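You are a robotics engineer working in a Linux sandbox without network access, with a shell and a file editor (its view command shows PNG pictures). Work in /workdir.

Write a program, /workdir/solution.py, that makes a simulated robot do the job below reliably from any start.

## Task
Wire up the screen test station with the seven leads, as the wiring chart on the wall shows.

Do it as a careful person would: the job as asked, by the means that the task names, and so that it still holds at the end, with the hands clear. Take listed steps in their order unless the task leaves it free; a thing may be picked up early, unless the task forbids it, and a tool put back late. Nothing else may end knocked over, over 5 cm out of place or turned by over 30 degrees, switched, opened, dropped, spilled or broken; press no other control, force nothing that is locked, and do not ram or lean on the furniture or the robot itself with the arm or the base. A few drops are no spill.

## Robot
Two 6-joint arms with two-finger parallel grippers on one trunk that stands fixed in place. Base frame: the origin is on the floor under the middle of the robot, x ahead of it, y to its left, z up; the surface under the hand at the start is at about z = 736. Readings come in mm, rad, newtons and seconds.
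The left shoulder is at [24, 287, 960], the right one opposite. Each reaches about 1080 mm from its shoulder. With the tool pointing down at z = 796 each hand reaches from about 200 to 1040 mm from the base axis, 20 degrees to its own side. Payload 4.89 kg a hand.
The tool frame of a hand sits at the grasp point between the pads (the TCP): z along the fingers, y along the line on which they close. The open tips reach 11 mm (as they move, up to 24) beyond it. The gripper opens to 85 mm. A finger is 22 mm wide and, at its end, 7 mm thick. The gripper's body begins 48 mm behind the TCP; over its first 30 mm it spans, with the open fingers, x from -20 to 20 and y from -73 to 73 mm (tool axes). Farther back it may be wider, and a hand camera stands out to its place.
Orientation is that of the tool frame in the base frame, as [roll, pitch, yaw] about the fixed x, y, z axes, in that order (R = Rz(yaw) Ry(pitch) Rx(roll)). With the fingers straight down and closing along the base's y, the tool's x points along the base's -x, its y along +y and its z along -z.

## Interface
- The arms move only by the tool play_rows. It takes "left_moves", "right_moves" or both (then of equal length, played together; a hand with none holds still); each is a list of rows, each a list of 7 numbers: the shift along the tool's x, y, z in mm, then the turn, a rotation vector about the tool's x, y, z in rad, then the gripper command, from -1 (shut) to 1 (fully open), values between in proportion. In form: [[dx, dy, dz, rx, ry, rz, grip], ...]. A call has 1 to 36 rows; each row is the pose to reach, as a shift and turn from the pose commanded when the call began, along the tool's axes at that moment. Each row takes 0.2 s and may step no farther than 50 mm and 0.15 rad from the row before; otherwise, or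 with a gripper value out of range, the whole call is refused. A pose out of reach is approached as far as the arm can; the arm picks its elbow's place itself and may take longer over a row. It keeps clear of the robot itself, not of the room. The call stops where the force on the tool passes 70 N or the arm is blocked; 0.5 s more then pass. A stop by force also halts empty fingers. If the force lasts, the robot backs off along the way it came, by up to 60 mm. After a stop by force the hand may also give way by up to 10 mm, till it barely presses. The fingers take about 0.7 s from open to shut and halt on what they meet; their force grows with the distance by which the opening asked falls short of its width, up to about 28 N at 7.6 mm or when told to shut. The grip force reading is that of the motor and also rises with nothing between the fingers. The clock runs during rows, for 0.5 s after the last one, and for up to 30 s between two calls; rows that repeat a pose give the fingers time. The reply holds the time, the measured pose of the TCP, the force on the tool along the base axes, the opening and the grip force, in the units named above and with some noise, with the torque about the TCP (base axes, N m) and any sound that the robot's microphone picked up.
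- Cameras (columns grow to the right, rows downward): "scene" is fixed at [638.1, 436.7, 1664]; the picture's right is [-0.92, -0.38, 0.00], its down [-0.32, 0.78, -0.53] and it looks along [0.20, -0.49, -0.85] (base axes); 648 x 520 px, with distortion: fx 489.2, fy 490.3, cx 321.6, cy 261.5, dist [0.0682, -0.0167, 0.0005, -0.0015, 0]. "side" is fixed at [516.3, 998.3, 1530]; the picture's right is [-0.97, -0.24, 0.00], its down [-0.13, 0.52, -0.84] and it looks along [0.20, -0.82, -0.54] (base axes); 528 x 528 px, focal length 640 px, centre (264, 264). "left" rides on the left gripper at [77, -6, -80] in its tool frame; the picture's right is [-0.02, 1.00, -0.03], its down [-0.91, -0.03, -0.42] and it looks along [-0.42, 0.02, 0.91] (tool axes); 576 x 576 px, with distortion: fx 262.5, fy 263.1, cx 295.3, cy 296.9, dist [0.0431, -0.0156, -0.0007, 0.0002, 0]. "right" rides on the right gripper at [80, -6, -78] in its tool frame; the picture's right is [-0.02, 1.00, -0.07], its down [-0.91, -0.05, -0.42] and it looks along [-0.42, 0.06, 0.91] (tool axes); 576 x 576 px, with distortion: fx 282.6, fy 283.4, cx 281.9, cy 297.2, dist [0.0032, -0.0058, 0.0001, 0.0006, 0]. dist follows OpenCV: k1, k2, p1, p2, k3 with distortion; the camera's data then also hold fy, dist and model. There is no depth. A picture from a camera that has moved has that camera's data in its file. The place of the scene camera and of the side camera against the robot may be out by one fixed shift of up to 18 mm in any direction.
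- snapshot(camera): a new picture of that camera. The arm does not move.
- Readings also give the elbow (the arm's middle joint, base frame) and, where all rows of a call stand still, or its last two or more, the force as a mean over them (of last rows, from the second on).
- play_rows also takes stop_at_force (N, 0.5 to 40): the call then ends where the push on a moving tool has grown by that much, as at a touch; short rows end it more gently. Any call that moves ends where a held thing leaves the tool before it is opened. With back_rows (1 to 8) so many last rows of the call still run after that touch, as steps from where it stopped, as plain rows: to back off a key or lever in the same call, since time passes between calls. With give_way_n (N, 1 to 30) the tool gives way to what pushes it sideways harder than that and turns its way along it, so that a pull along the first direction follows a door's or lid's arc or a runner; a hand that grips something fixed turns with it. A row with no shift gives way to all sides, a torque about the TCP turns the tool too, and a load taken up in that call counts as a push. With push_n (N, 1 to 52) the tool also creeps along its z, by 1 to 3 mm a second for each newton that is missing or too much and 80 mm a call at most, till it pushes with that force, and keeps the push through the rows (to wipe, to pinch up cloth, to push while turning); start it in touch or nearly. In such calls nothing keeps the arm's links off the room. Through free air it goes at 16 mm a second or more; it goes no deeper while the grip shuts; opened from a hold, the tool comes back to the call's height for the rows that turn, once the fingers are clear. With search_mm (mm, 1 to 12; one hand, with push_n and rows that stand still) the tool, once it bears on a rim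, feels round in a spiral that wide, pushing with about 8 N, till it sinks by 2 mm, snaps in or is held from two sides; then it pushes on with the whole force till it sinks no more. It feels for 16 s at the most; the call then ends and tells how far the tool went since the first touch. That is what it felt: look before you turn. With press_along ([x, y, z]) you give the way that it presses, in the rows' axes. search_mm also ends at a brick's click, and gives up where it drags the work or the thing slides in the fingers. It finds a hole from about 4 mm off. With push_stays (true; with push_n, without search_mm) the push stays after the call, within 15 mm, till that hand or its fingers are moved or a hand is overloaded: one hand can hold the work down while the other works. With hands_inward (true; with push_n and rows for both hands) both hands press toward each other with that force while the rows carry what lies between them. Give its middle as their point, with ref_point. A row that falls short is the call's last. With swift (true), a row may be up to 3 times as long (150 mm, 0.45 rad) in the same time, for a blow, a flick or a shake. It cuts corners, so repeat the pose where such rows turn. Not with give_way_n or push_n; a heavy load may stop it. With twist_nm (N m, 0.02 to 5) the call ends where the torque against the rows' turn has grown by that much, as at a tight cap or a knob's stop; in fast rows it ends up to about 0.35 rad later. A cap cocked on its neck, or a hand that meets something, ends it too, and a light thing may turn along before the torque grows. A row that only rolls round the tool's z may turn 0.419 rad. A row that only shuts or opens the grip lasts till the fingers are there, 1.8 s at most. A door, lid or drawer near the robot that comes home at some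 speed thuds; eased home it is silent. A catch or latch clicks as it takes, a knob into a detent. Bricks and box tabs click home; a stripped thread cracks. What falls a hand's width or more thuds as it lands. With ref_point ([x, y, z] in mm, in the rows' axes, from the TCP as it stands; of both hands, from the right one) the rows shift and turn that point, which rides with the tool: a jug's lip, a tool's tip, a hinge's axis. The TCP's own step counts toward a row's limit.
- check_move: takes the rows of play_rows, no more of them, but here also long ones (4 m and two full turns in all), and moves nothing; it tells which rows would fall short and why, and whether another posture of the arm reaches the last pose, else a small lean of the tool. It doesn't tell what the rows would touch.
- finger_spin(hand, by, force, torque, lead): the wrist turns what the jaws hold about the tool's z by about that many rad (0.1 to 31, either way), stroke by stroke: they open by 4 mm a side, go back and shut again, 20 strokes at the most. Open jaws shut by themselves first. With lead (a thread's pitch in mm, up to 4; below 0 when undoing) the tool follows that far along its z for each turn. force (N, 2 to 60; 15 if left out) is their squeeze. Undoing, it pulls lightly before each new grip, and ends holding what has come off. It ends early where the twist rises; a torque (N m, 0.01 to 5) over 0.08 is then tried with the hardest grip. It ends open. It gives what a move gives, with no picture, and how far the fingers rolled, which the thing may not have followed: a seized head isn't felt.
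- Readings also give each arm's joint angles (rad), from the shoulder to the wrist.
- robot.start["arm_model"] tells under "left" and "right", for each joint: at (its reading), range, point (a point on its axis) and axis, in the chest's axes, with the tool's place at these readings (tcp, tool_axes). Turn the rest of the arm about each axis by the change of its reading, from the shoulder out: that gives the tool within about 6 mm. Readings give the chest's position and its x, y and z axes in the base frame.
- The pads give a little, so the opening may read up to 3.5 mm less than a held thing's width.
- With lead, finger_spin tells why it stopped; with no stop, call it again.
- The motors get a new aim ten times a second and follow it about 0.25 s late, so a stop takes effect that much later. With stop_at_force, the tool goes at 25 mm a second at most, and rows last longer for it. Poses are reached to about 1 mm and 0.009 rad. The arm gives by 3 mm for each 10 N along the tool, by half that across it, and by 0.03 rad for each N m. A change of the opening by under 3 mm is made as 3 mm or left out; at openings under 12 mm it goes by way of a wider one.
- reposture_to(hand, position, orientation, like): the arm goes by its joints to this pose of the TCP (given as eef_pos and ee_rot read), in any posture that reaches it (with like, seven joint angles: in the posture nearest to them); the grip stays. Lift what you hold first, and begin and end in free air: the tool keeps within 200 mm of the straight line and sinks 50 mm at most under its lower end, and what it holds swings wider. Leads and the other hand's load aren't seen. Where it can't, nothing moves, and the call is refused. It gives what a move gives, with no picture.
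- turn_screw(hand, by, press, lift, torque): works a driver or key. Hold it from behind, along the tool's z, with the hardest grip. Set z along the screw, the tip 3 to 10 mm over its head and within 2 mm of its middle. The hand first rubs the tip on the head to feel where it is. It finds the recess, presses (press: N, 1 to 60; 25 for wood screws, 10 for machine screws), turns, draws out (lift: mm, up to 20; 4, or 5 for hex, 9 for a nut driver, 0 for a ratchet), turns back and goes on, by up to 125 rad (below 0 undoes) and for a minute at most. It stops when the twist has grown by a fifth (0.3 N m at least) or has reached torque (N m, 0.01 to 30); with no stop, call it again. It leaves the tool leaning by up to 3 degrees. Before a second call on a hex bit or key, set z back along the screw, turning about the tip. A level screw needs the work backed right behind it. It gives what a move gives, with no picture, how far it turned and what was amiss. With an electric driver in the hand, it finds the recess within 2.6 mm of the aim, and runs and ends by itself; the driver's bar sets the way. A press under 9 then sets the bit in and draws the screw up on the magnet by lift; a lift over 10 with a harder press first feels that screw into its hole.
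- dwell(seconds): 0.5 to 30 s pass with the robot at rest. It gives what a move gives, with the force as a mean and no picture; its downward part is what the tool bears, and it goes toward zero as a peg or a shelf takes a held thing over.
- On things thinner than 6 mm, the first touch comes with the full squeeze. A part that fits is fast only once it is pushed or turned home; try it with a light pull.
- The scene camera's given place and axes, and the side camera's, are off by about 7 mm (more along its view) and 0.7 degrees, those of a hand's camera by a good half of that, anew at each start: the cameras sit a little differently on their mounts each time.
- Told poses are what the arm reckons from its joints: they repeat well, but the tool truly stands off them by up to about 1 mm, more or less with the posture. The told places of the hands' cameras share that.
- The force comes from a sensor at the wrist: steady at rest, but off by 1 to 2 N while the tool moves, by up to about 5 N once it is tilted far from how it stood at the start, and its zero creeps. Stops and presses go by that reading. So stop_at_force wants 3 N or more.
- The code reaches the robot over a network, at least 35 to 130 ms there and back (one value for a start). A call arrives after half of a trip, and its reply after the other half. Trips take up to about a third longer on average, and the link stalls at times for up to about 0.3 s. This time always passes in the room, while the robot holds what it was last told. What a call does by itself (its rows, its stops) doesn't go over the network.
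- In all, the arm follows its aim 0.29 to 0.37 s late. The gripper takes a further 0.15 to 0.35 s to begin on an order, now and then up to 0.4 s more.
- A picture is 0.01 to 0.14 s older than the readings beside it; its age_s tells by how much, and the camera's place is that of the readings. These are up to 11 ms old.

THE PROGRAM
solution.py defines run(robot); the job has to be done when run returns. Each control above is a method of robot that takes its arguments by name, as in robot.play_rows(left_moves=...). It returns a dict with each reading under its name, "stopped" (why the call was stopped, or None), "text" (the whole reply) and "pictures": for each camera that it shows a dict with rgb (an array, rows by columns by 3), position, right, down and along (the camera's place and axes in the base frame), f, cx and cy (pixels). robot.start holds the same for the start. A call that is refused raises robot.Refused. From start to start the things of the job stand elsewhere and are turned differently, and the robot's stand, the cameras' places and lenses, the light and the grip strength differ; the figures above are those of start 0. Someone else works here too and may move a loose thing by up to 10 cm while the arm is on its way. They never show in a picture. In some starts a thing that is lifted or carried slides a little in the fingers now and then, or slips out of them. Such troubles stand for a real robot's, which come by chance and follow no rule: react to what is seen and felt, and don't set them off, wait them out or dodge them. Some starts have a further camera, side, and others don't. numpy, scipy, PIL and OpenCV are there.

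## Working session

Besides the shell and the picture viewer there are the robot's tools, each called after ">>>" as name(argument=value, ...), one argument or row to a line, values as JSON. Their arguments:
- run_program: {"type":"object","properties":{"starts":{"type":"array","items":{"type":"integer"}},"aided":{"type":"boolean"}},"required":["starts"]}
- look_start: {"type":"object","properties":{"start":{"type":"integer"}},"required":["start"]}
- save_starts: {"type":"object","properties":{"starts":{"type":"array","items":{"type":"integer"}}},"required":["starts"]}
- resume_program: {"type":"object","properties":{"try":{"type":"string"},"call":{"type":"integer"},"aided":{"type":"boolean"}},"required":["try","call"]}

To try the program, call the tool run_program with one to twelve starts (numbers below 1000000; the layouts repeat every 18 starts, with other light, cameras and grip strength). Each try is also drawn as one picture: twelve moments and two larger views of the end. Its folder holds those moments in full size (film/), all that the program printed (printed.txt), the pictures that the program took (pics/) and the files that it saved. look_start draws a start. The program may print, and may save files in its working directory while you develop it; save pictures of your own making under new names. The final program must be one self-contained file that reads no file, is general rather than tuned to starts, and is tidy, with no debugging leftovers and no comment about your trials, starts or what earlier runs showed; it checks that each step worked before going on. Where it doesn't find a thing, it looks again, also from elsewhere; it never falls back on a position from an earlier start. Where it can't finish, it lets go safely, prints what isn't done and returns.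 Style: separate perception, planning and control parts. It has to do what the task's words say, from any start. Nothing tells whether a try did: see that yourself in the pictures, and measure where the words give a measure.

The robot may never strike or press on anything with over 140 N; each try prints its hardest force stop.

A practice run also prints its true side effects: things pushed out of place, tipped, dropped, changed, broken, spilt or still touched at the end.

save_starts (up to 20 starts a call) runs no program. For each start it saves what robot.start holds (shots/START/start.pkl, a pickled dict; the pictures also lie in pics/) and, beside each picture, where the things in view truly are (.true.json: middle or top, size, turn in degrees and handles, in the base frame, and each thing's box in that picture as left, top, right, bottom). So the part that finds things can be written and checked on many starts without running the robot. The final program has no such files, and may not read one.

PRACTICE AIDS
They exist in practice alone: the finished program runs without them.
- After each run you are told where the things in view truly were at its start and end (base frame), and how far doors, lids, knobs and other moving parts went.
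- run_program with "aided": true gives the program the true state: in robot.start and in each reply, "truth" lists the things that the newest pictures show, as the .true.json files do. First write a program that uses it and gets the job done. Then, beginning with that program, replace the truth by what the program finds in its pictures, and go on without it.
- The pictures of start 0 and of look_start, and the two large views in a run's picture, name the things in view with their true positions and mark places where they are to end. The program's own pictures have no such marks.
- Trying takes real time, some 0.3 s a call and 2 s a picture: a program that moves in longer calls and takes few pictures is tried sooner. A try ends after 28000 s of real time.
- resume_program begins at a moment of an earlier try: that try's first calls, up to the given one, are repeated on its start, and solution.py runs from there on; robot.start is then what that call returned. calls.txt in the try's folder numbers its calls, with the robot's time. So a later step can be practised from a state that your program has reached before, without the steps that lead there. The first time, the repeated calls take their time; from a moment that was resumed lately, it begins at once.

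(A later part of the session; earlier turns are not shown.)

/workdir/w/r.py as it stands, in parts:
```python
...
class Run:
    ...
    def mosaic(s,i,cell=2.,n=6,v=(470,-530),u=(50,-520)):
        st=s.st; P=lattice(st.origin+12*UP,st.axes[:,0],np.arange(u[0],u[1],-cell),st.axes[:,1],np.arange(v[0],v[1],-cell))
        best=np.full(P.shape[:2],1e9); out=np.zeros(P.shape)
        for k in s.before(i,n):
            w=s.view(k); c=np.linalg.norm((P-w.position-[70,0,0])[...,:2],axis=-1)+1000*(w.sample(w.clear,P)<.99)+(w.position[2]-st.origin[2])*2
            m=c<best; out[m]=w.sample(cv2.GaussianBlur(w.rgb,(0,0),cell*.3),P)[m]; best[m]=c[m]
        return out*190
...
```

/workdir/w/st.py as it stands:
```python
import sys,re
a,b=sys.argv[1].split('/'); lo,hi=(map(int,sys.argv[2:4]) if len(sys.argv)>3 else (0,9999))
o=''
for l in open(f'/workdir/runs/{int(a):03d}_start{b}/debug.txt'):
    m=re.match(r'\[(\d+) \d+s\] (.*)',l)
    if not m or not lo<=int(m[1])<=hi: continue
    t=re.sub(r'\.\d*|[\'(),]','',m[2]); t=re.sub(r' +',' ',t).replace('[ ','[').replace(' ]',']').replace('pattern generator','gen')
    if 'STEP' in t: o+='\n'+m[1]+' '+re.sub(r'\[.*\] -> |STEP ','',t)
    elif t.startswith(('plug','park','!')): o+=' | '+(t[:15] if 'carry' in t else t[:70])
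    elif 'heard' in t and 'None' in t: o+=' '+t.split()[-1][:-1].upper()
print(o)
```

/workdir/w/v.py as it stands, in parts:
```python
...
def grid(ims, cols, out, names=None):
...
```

View /workdir/w/o1.png

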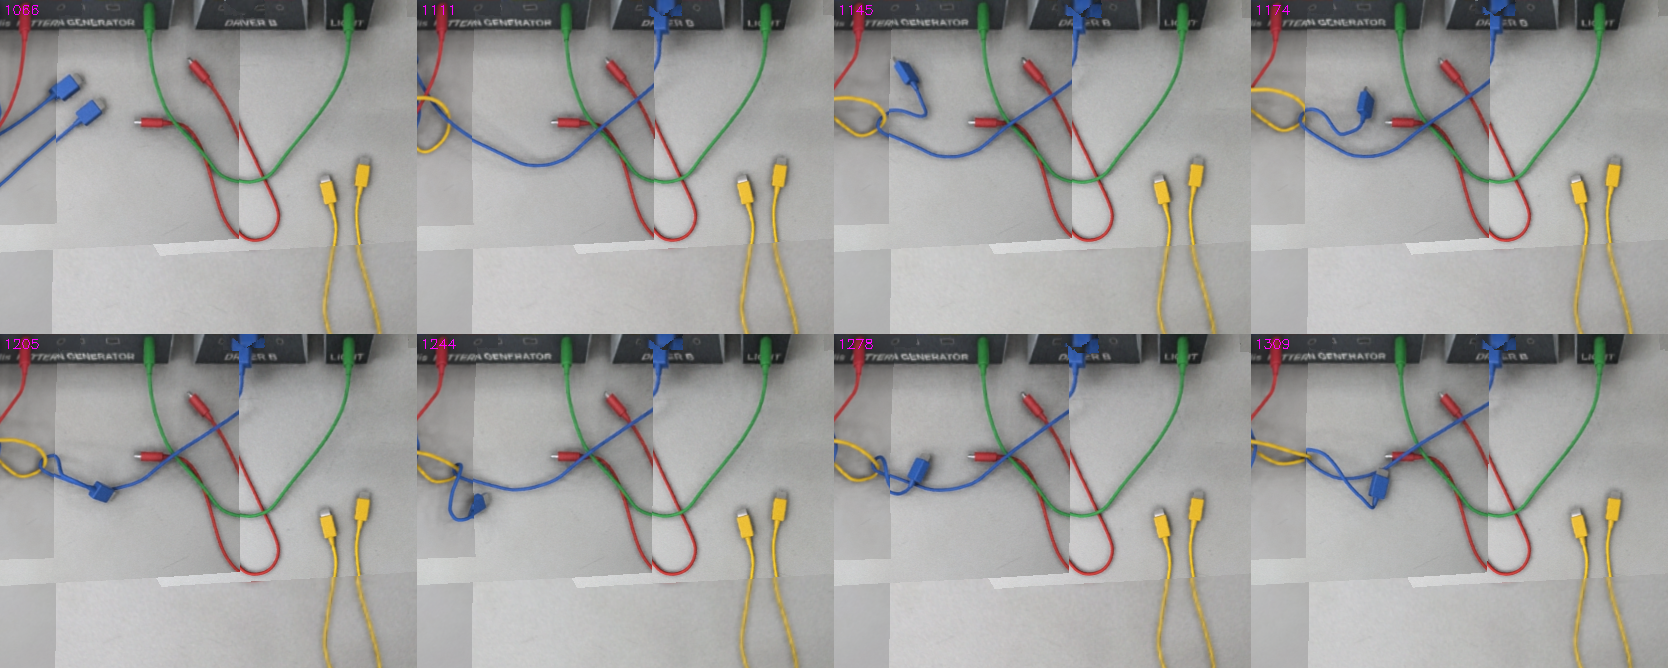

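View /workdir/w/o2.png

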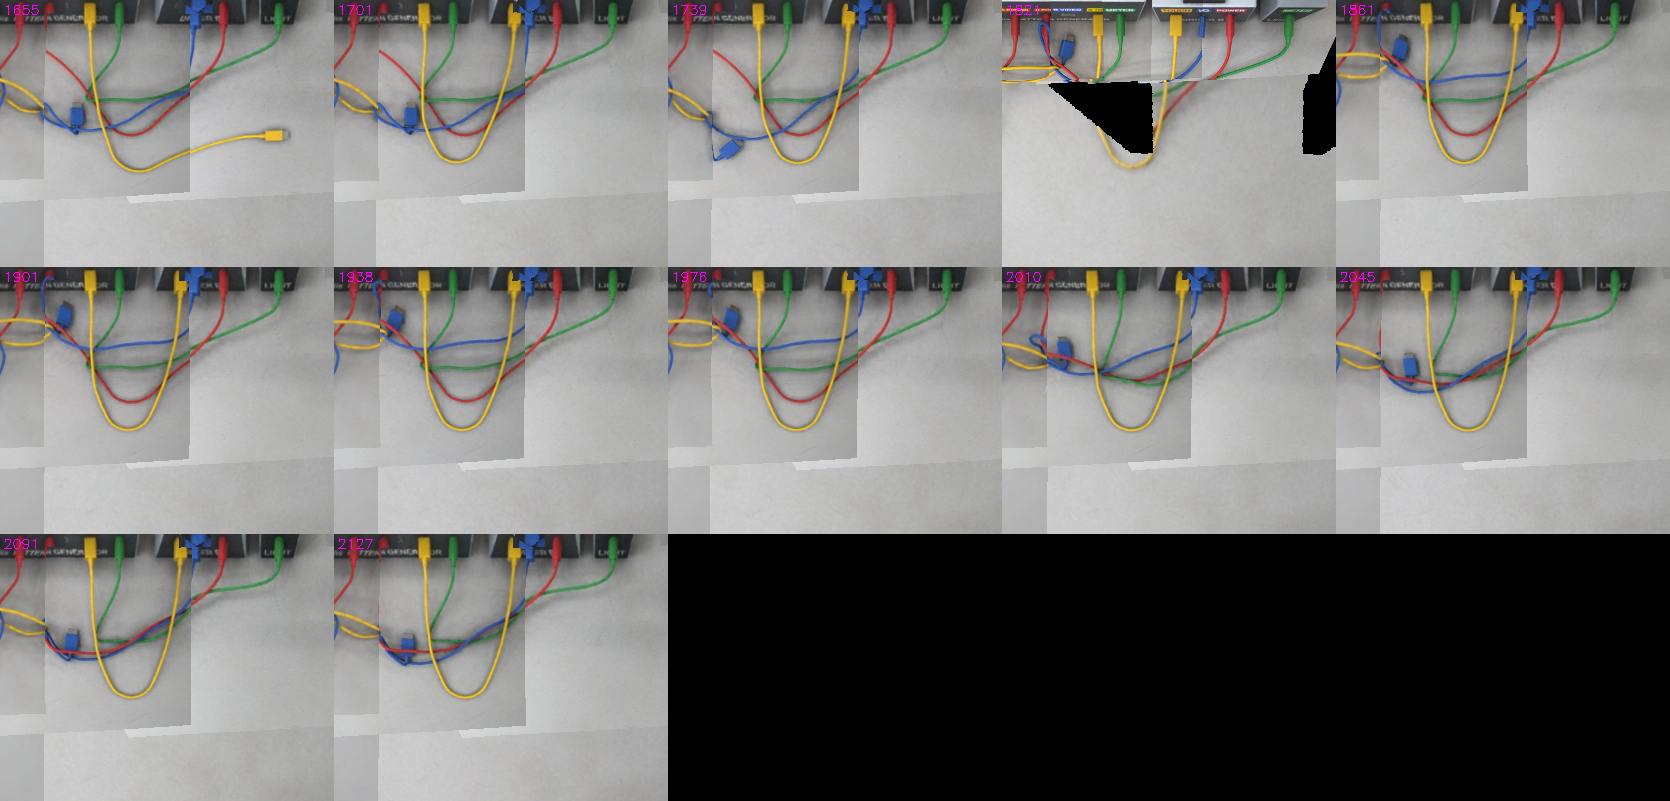

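```bash
cd /workdir/w && python3 r.py m 29/40 100 1150
```

```text
(no output)
```

View /workdir/w/o.png

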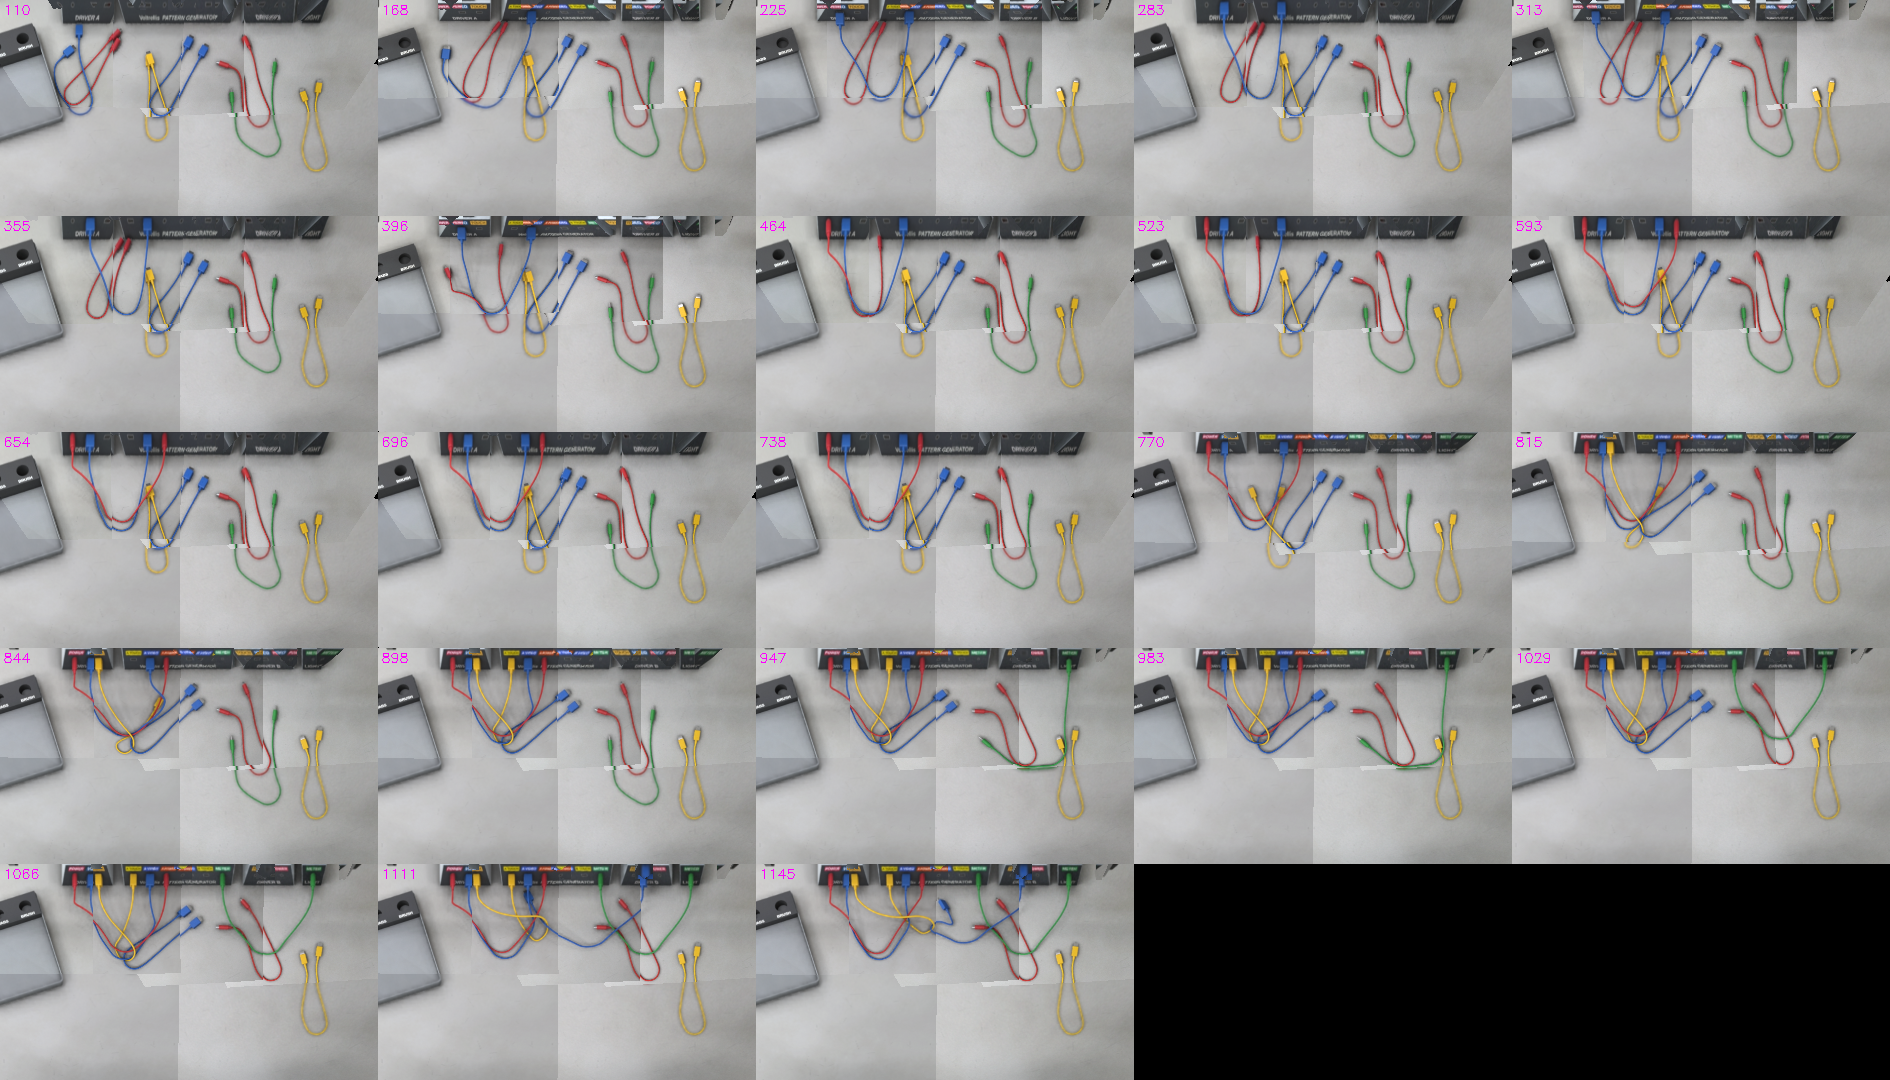

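```bash
cd /workdir/w && cat > z1.py <<'E'
from r import *
R=Run(sys.argv[1]); v=eval(sys.argv[2]); u=eval(sys.argv[3]); S=[int(a) for a in sys.argv[4:]]
cols=min(len(S),4)
grid([R.mosaic(n,(v[0]-v[1])*cols/1800,v=v,u=u) for n in S],cols,'/workdir/w/o.png',S)
E
python3 z1.py 29/40 "(220,-80)" "(-20,-370)" 110 738 770 815 844 898 1111 1145
```

```text
(no output)
```

View /workdir/w/o.png

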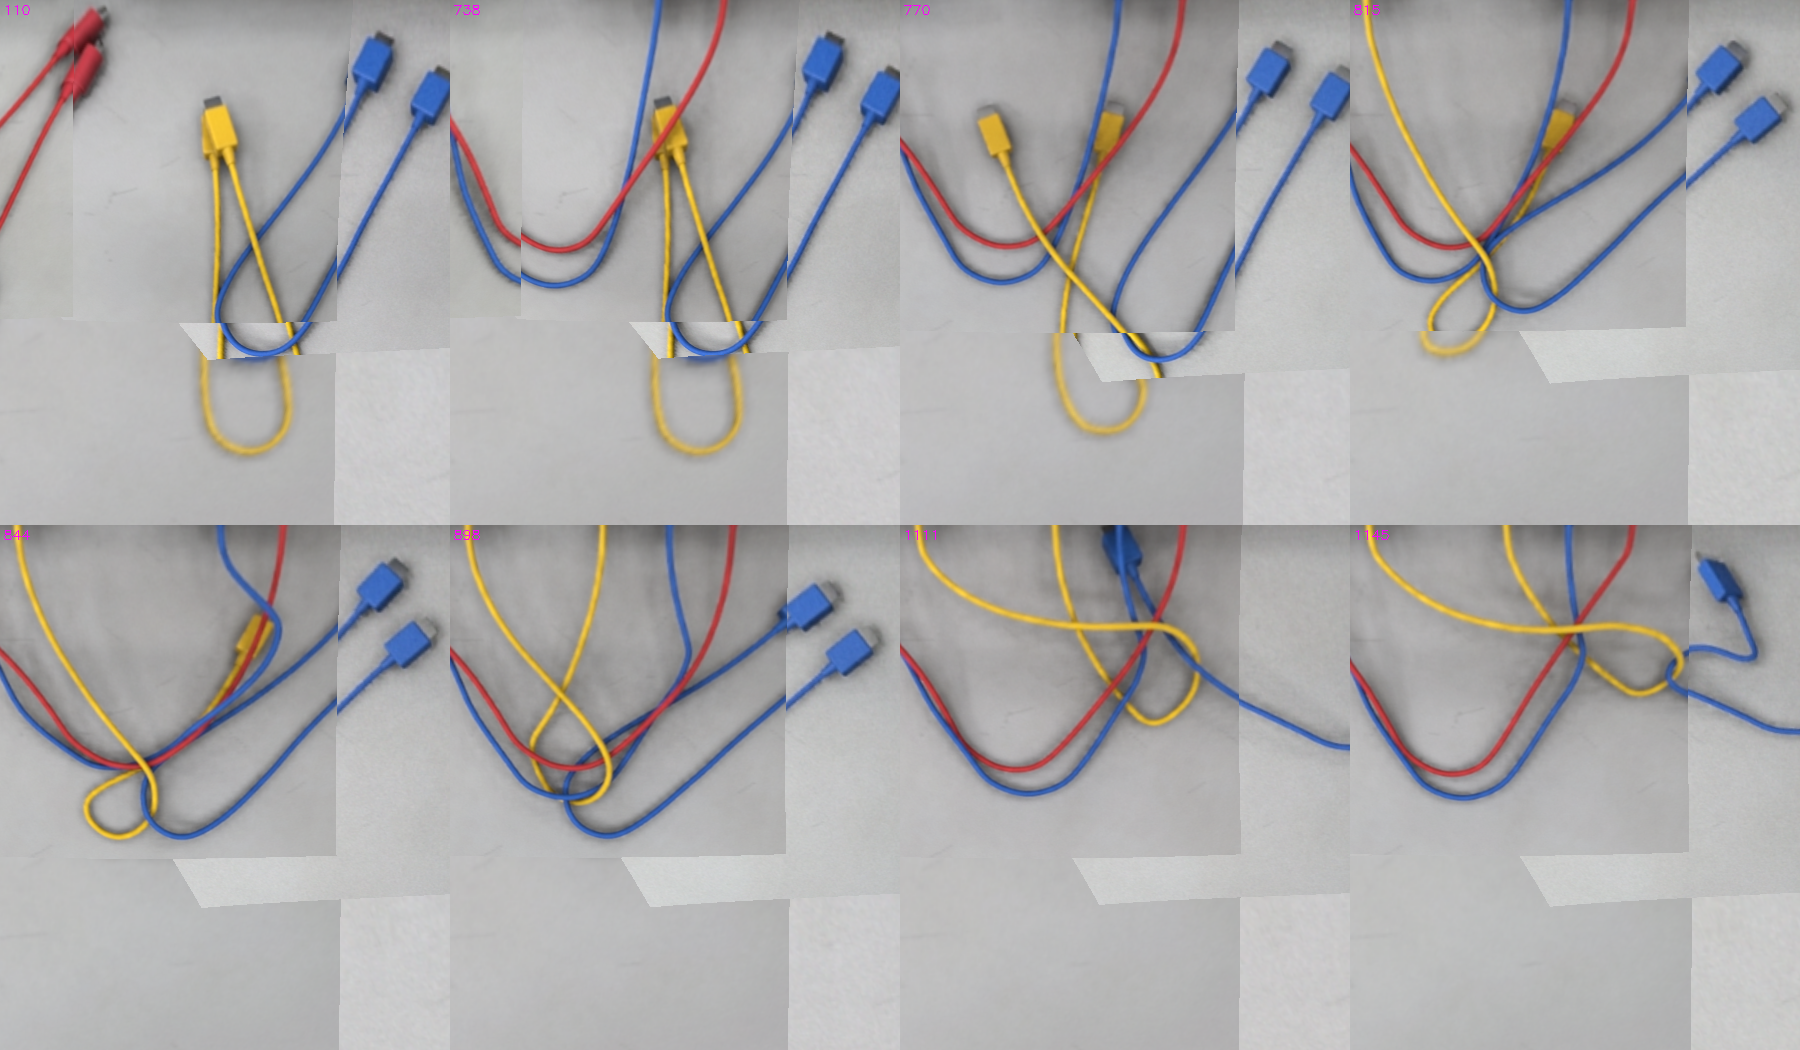

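```bash
cd /workdir/w && python3 st.py 29/46 | grep -v "! press " | cut -c1-200; python3 r.py m 29/46 100 1300
```

```text
88 yellow A driver A left | plug [-114 73 6] [8 2 1] 0 hold -27 False 8 [0 -20 -8]
106 yellow A gen left | plug [-85 64 6] [18 1 3] 0 hold 13 False 8 None
124 yellow A driver A left | plug [-113 73 6] [8 2 -8] 0 hold -27 False 8 [0 -20 -8] | park [-148 113 3] 37 40 0 0
156 yellow A driver A left | plug [-145 114 5] [15 0 3] 0 hold -3 True 0 None
203 yellow A gen left | plug [-94 62 6] [-33 1 -2] 0 hold -3 True 0 None
249 blue A gen left | plug [-75 256 6] [-40 0 -1] 0 hold -3 True 0 None
296 blue A driver A left | plug [-75 287 6] [31 0 0] 0 hold -3 True 0 None
342 red A gen left | plug [-133 156 7] [-14 -0 0] 0 hold -3 True 1 [0 12 -12]
392 red A driver A left | plug [-117 197 7] [44 0 0] 0 hold -3 True 0 [0 20 -12] | ! no click red [2 -0 -0] 19
476 red B gen left | plug [-57 -122 6] [15 0 0] 0 hold -3 True 0 None
525 red B driver B right | plug [-58 -168 6] [-16 0 0] 0 hold -3 True 0 None
573 yellow B gen right | plug [-98 -311 5] [8 1 1] 0 hold -3 True 0 None | ! no click yellow [3 0 0] 20
650 yellow B driver B right | plug [-57 -359 5] [-51 2 -3] 0 hold -3 True 0 None
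695 green meter gen right | plug [-23 -298 6] [-22 1 0] 0 hold -67 False 9 [0 -26 -8]
713 green meter light meter right | plug [-56 -297 6] [-17 1 0] 0 hold -59 False 8 None
731 green meter gen right | plug [-23 -298 6] [-21 0 0] 0 hold -67 False 9 [0 -26 -8] | park [-110 -320 3] 39 39 0 -0
767 green meter light meter right | plug [-128 -338 6] [-35 1 0] 0 hold -3 True 0 None
814 green meter gen right | plug [-21 -301 7] [-31 -0 0] 0 hold -35 False 10 [0 -20 -11] | ! missed green meter -35 15
844 green meter gen right | plug [-6 -305 7] [-52 0 0] 0 hold -107 False 26 [0 -20 -11] | ! missed green meter -107 0
878 green meter gen right | plug [-7 -304 8] [-58 -1 0] 0 hold -115 False 23 None | ! rough green meter -115 23 3 | ! carry stopped | park [-90 -258 3] 37 50 33 -0 | ! carry stopped
909 green meter gen right | plug [-12 -297 7] [-48 1 0] 0 hold -51 False 23 None | ! rough green meter -51 23 2 | ! carry stopped | park [-90 -122 3] 31 54 23 -0 | ! carry stopped
939 green meter gen right | plug [-12 -297 7] [-45 -0 0] 0 hold -59 False 19 None | ! rough green meter -59 19 3 | ! carry stopped | park [-140 -248 3] 37 39 21 -0 | ! carry stopped
970 green meter gen right | plug [-13 -296 7] [-43 0 0] 0 hold -83 False 19 None | ! rough green meter -83 19 3 | ! carry stopped | park [-90 -300 3] 23 59 19 -0 | ! carry stopped
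1001 blue B driver B right | plug [-126 -41 6] [30 2 3] 0 hold -10 True 4 [0 12 -13]
1019 blue B driver B right | plug [-126 -41 6] [30 2 4] 0 hold -10 True 4 [0 12 -13]
1068 blue B gen left | plug [-89 -24 6] [34 0 0] 0 hold -10 True 2 [0 20 -11]
1119 green meter gen right | plug [-14 -296 7] [-42 -2 0] 0 hold -83 False 34 None | ! missed green meter -83 14
1144 green meter gen right | plug [-13 -298 7] [-45 0 0] 0 hold -91 False 33 None | ! rough green meter -91 33 3 | ! carry stopped | park [-92 -262 3] 23 33 21 -0 | ! carry stopped
1174 green meter gen right | plug [-13 -295 7] [-40 -2 0] 0 hold -91 False 37 None | ! rough green meter -91 37 3 | ! carry stopped | park [-90 -124 3] 31 52 15 -0 | ! carry stopped
1204 green meter gen right | plug [-13 -295 7] [-42 -0 0] 0 hold -91 False 40 None | ! rough green meter -91 40 3 | ! carry stopped | park [-142 -250 3] 36 38 17 -0 | ! carry stopped
1234 green meter gen right | plug [-13 -296 7] [-41 -2 0] 0 hold -91 False 40 None | ! rough green meter -91 40 3 | ! carry stopped | park [-90 -298 3] 23 58 17 -0 | ! carry stopped
1263 green meter gen right | plug [-13 -294 7] [-42 -1 0] 0 hold -83 False 32 None | ! rough green meter -83 32 3 | ! carry stopped | park [-94 -266 3] 24 39 18 -0 | ! carry stopped
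1294 green meter gen right | plug [-14 -294 7] [-41 -0 0] 0 hold -75 False 26 None | ! rough green meter -75 26 5 | ! carry stopped | park [-90 -122 3] 31 52 16 -0 | ! carry stopped
1324 green meter gen right | plug [-14 -295 6] [-40 -2 0] 0 hold -83 False 25 None | ! rough green meter -83 25 3 | ! carry stopped | park [-142 -252 3] 37 39 16 -0 | ! carry stopped
1354 green meter gen right | plug [-14 -295 7] [-39 -1 0] 0 hold -83 False 28 None | ! rough green meter -83 28 3 | ! carry stopped | park [-90 -298 3] 24 55 15 -0 | ! carry stopped
1384 green meter gen right | plug [-13 -295 7] [-38 -0 0] 0 hold -83 False 33 None | ! missed green meter -83 15
1409 green meter gen right | plug [-13 -296 7] [-38 0 0] 0 hold -75 False 44 None | ! rough green meter -75 44 3 | ! carry stopped | park [-92 -264 3] 23 29 13 -0 | ! carry stopped
1439 green meter gen right | plug [-15 -294 7] [-36 0 0] 0 hold -75 False 27 None | ! rough green meter -75 27 3 | ! carry stopped | park [-90 -122 3] 31 50 12 -0 | ! carry stopped
1469 green meter gen right | plug [-16 -293 6] [-38 -1 0] 0 hold -75 False 23 None | ! rough green meter -75 23 3 | ! carry stopped | park [-140 -252 3] 36 39 13 -0 | ! carry stopped | ! doubts red le
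1561 green meter gen right | plug [-16 -296 7] [-38 -1 0] 0 hold -75 False 21 None | ! rough green meter -75 21 3 | ! carry stopped | park [-90 -298 3] 23 51 14 -0 | ! carry stopped
1592 green meter gen right | plug [-16 -297 6] [-34 -0 0] 0 hold -75 False 20 None | ! rough green meter -75 20 3 | ! carry stopped | park [-92 -268 3] 23 30 9 -0 | ! carry stopped
1623 green meter gen right | plug [-16 -296 7] [-34 -1 0] 0 hold -75 False 20 None | ! rough green meter -75 20 2 | ! carry stopped | park [-90 -122 3] 31 47 10 -0 | ! carry stopped
1654 green meter gen right | plug [-15 -296 7] [-35 -1 0] 0 hold -75 False 20 None | ! moved green meter 0
1678 green meter gen right | plug [-14 -296 7] [-35 -1 0] 0 hold -75 False 21 None | ! moved green meter 0
1702 green meter gen right | plug [-14 -296 7] [-34 -2 0] 0 hold -75 False 20 None | ! moved green meter 0
1726 green meter gen right | plug [-15 -296 7] [-35 -1 0] 0 hold -75 False 20 None | ! moved green meter 0
1750 green meter gen right | plug [-15 -296 7] [-34 -1 0] 0 hold -75 False 20 None | ! moved green meter 0
1774 green meter gen right | plug [-15 -296 8] [-35 -1 0] 0 hold -75 False 21 None | ! rough green meter -75 21 2 | ! carry stopped | park [-140 -254 3] 34 39 10 -0 | ! carry stopped
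1804 green meter gen right | plug [-17 -295 7] [-36 -2 0] 0 hold -75 False 20 None | ! rough green meter -75 20 2 | ! carry stopped | park [-110 -384 3] 37 70 12 -0 | ! carry stopped
1835 green meter gen right | plug [-20 -303 7] [-34 -2 0] 0 hold -51 False 18 None | ! rough green meter -51 18 2 | ! carry stopped | park [-90 -290 3] 33 37 10 -0 | ! carry stopped
1868 green meter gen right | plug [-21 -301 7] [-38 -2 0] 0 hold -51 False 20 None | ! rough green meter -51 20 2 | ! carry stopped | park [-90 -122 3] 31 47 14 -0 | ! carry stopped
1902 green meter gen right | plug [-20 -301 7] [-41 -2 0] 0 hold -51 False 21 None | ! rough green meter -51 21 2 | ! carry stopped | park [-126 -256 3] 36 38 17 -0 | ! carry stopped
1932 green meter gen right | plug [-22 -298 7] [-39 -4 0] 0 hold -75 False 20 None | ! rough green meter -75 20 2 | ! carry stopped | park [-110 -382 3] 36 72 16 -0 | ! carry stopped | ! doubts red le
2033 green meter gen right | plug [-32 -303 7] [-45 -0 0] 0 hold -43 False 18 None | ! rough green meter -43 18 3 | park [-90 -290 3] 31 34 20 -0 | ! doubts red lead B in the driver B inf
2070 red B driver B right | plug [-55 -274 10] [-7 -17 0] 0 hold -3 True 0 None | ! no click red [5 1 -1] 21
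2157 green meter gen right | plug [-64 -332 8] [-69 -3 0] 0 hold -10 True 1 [0 20 -14] | ! steps 62
```

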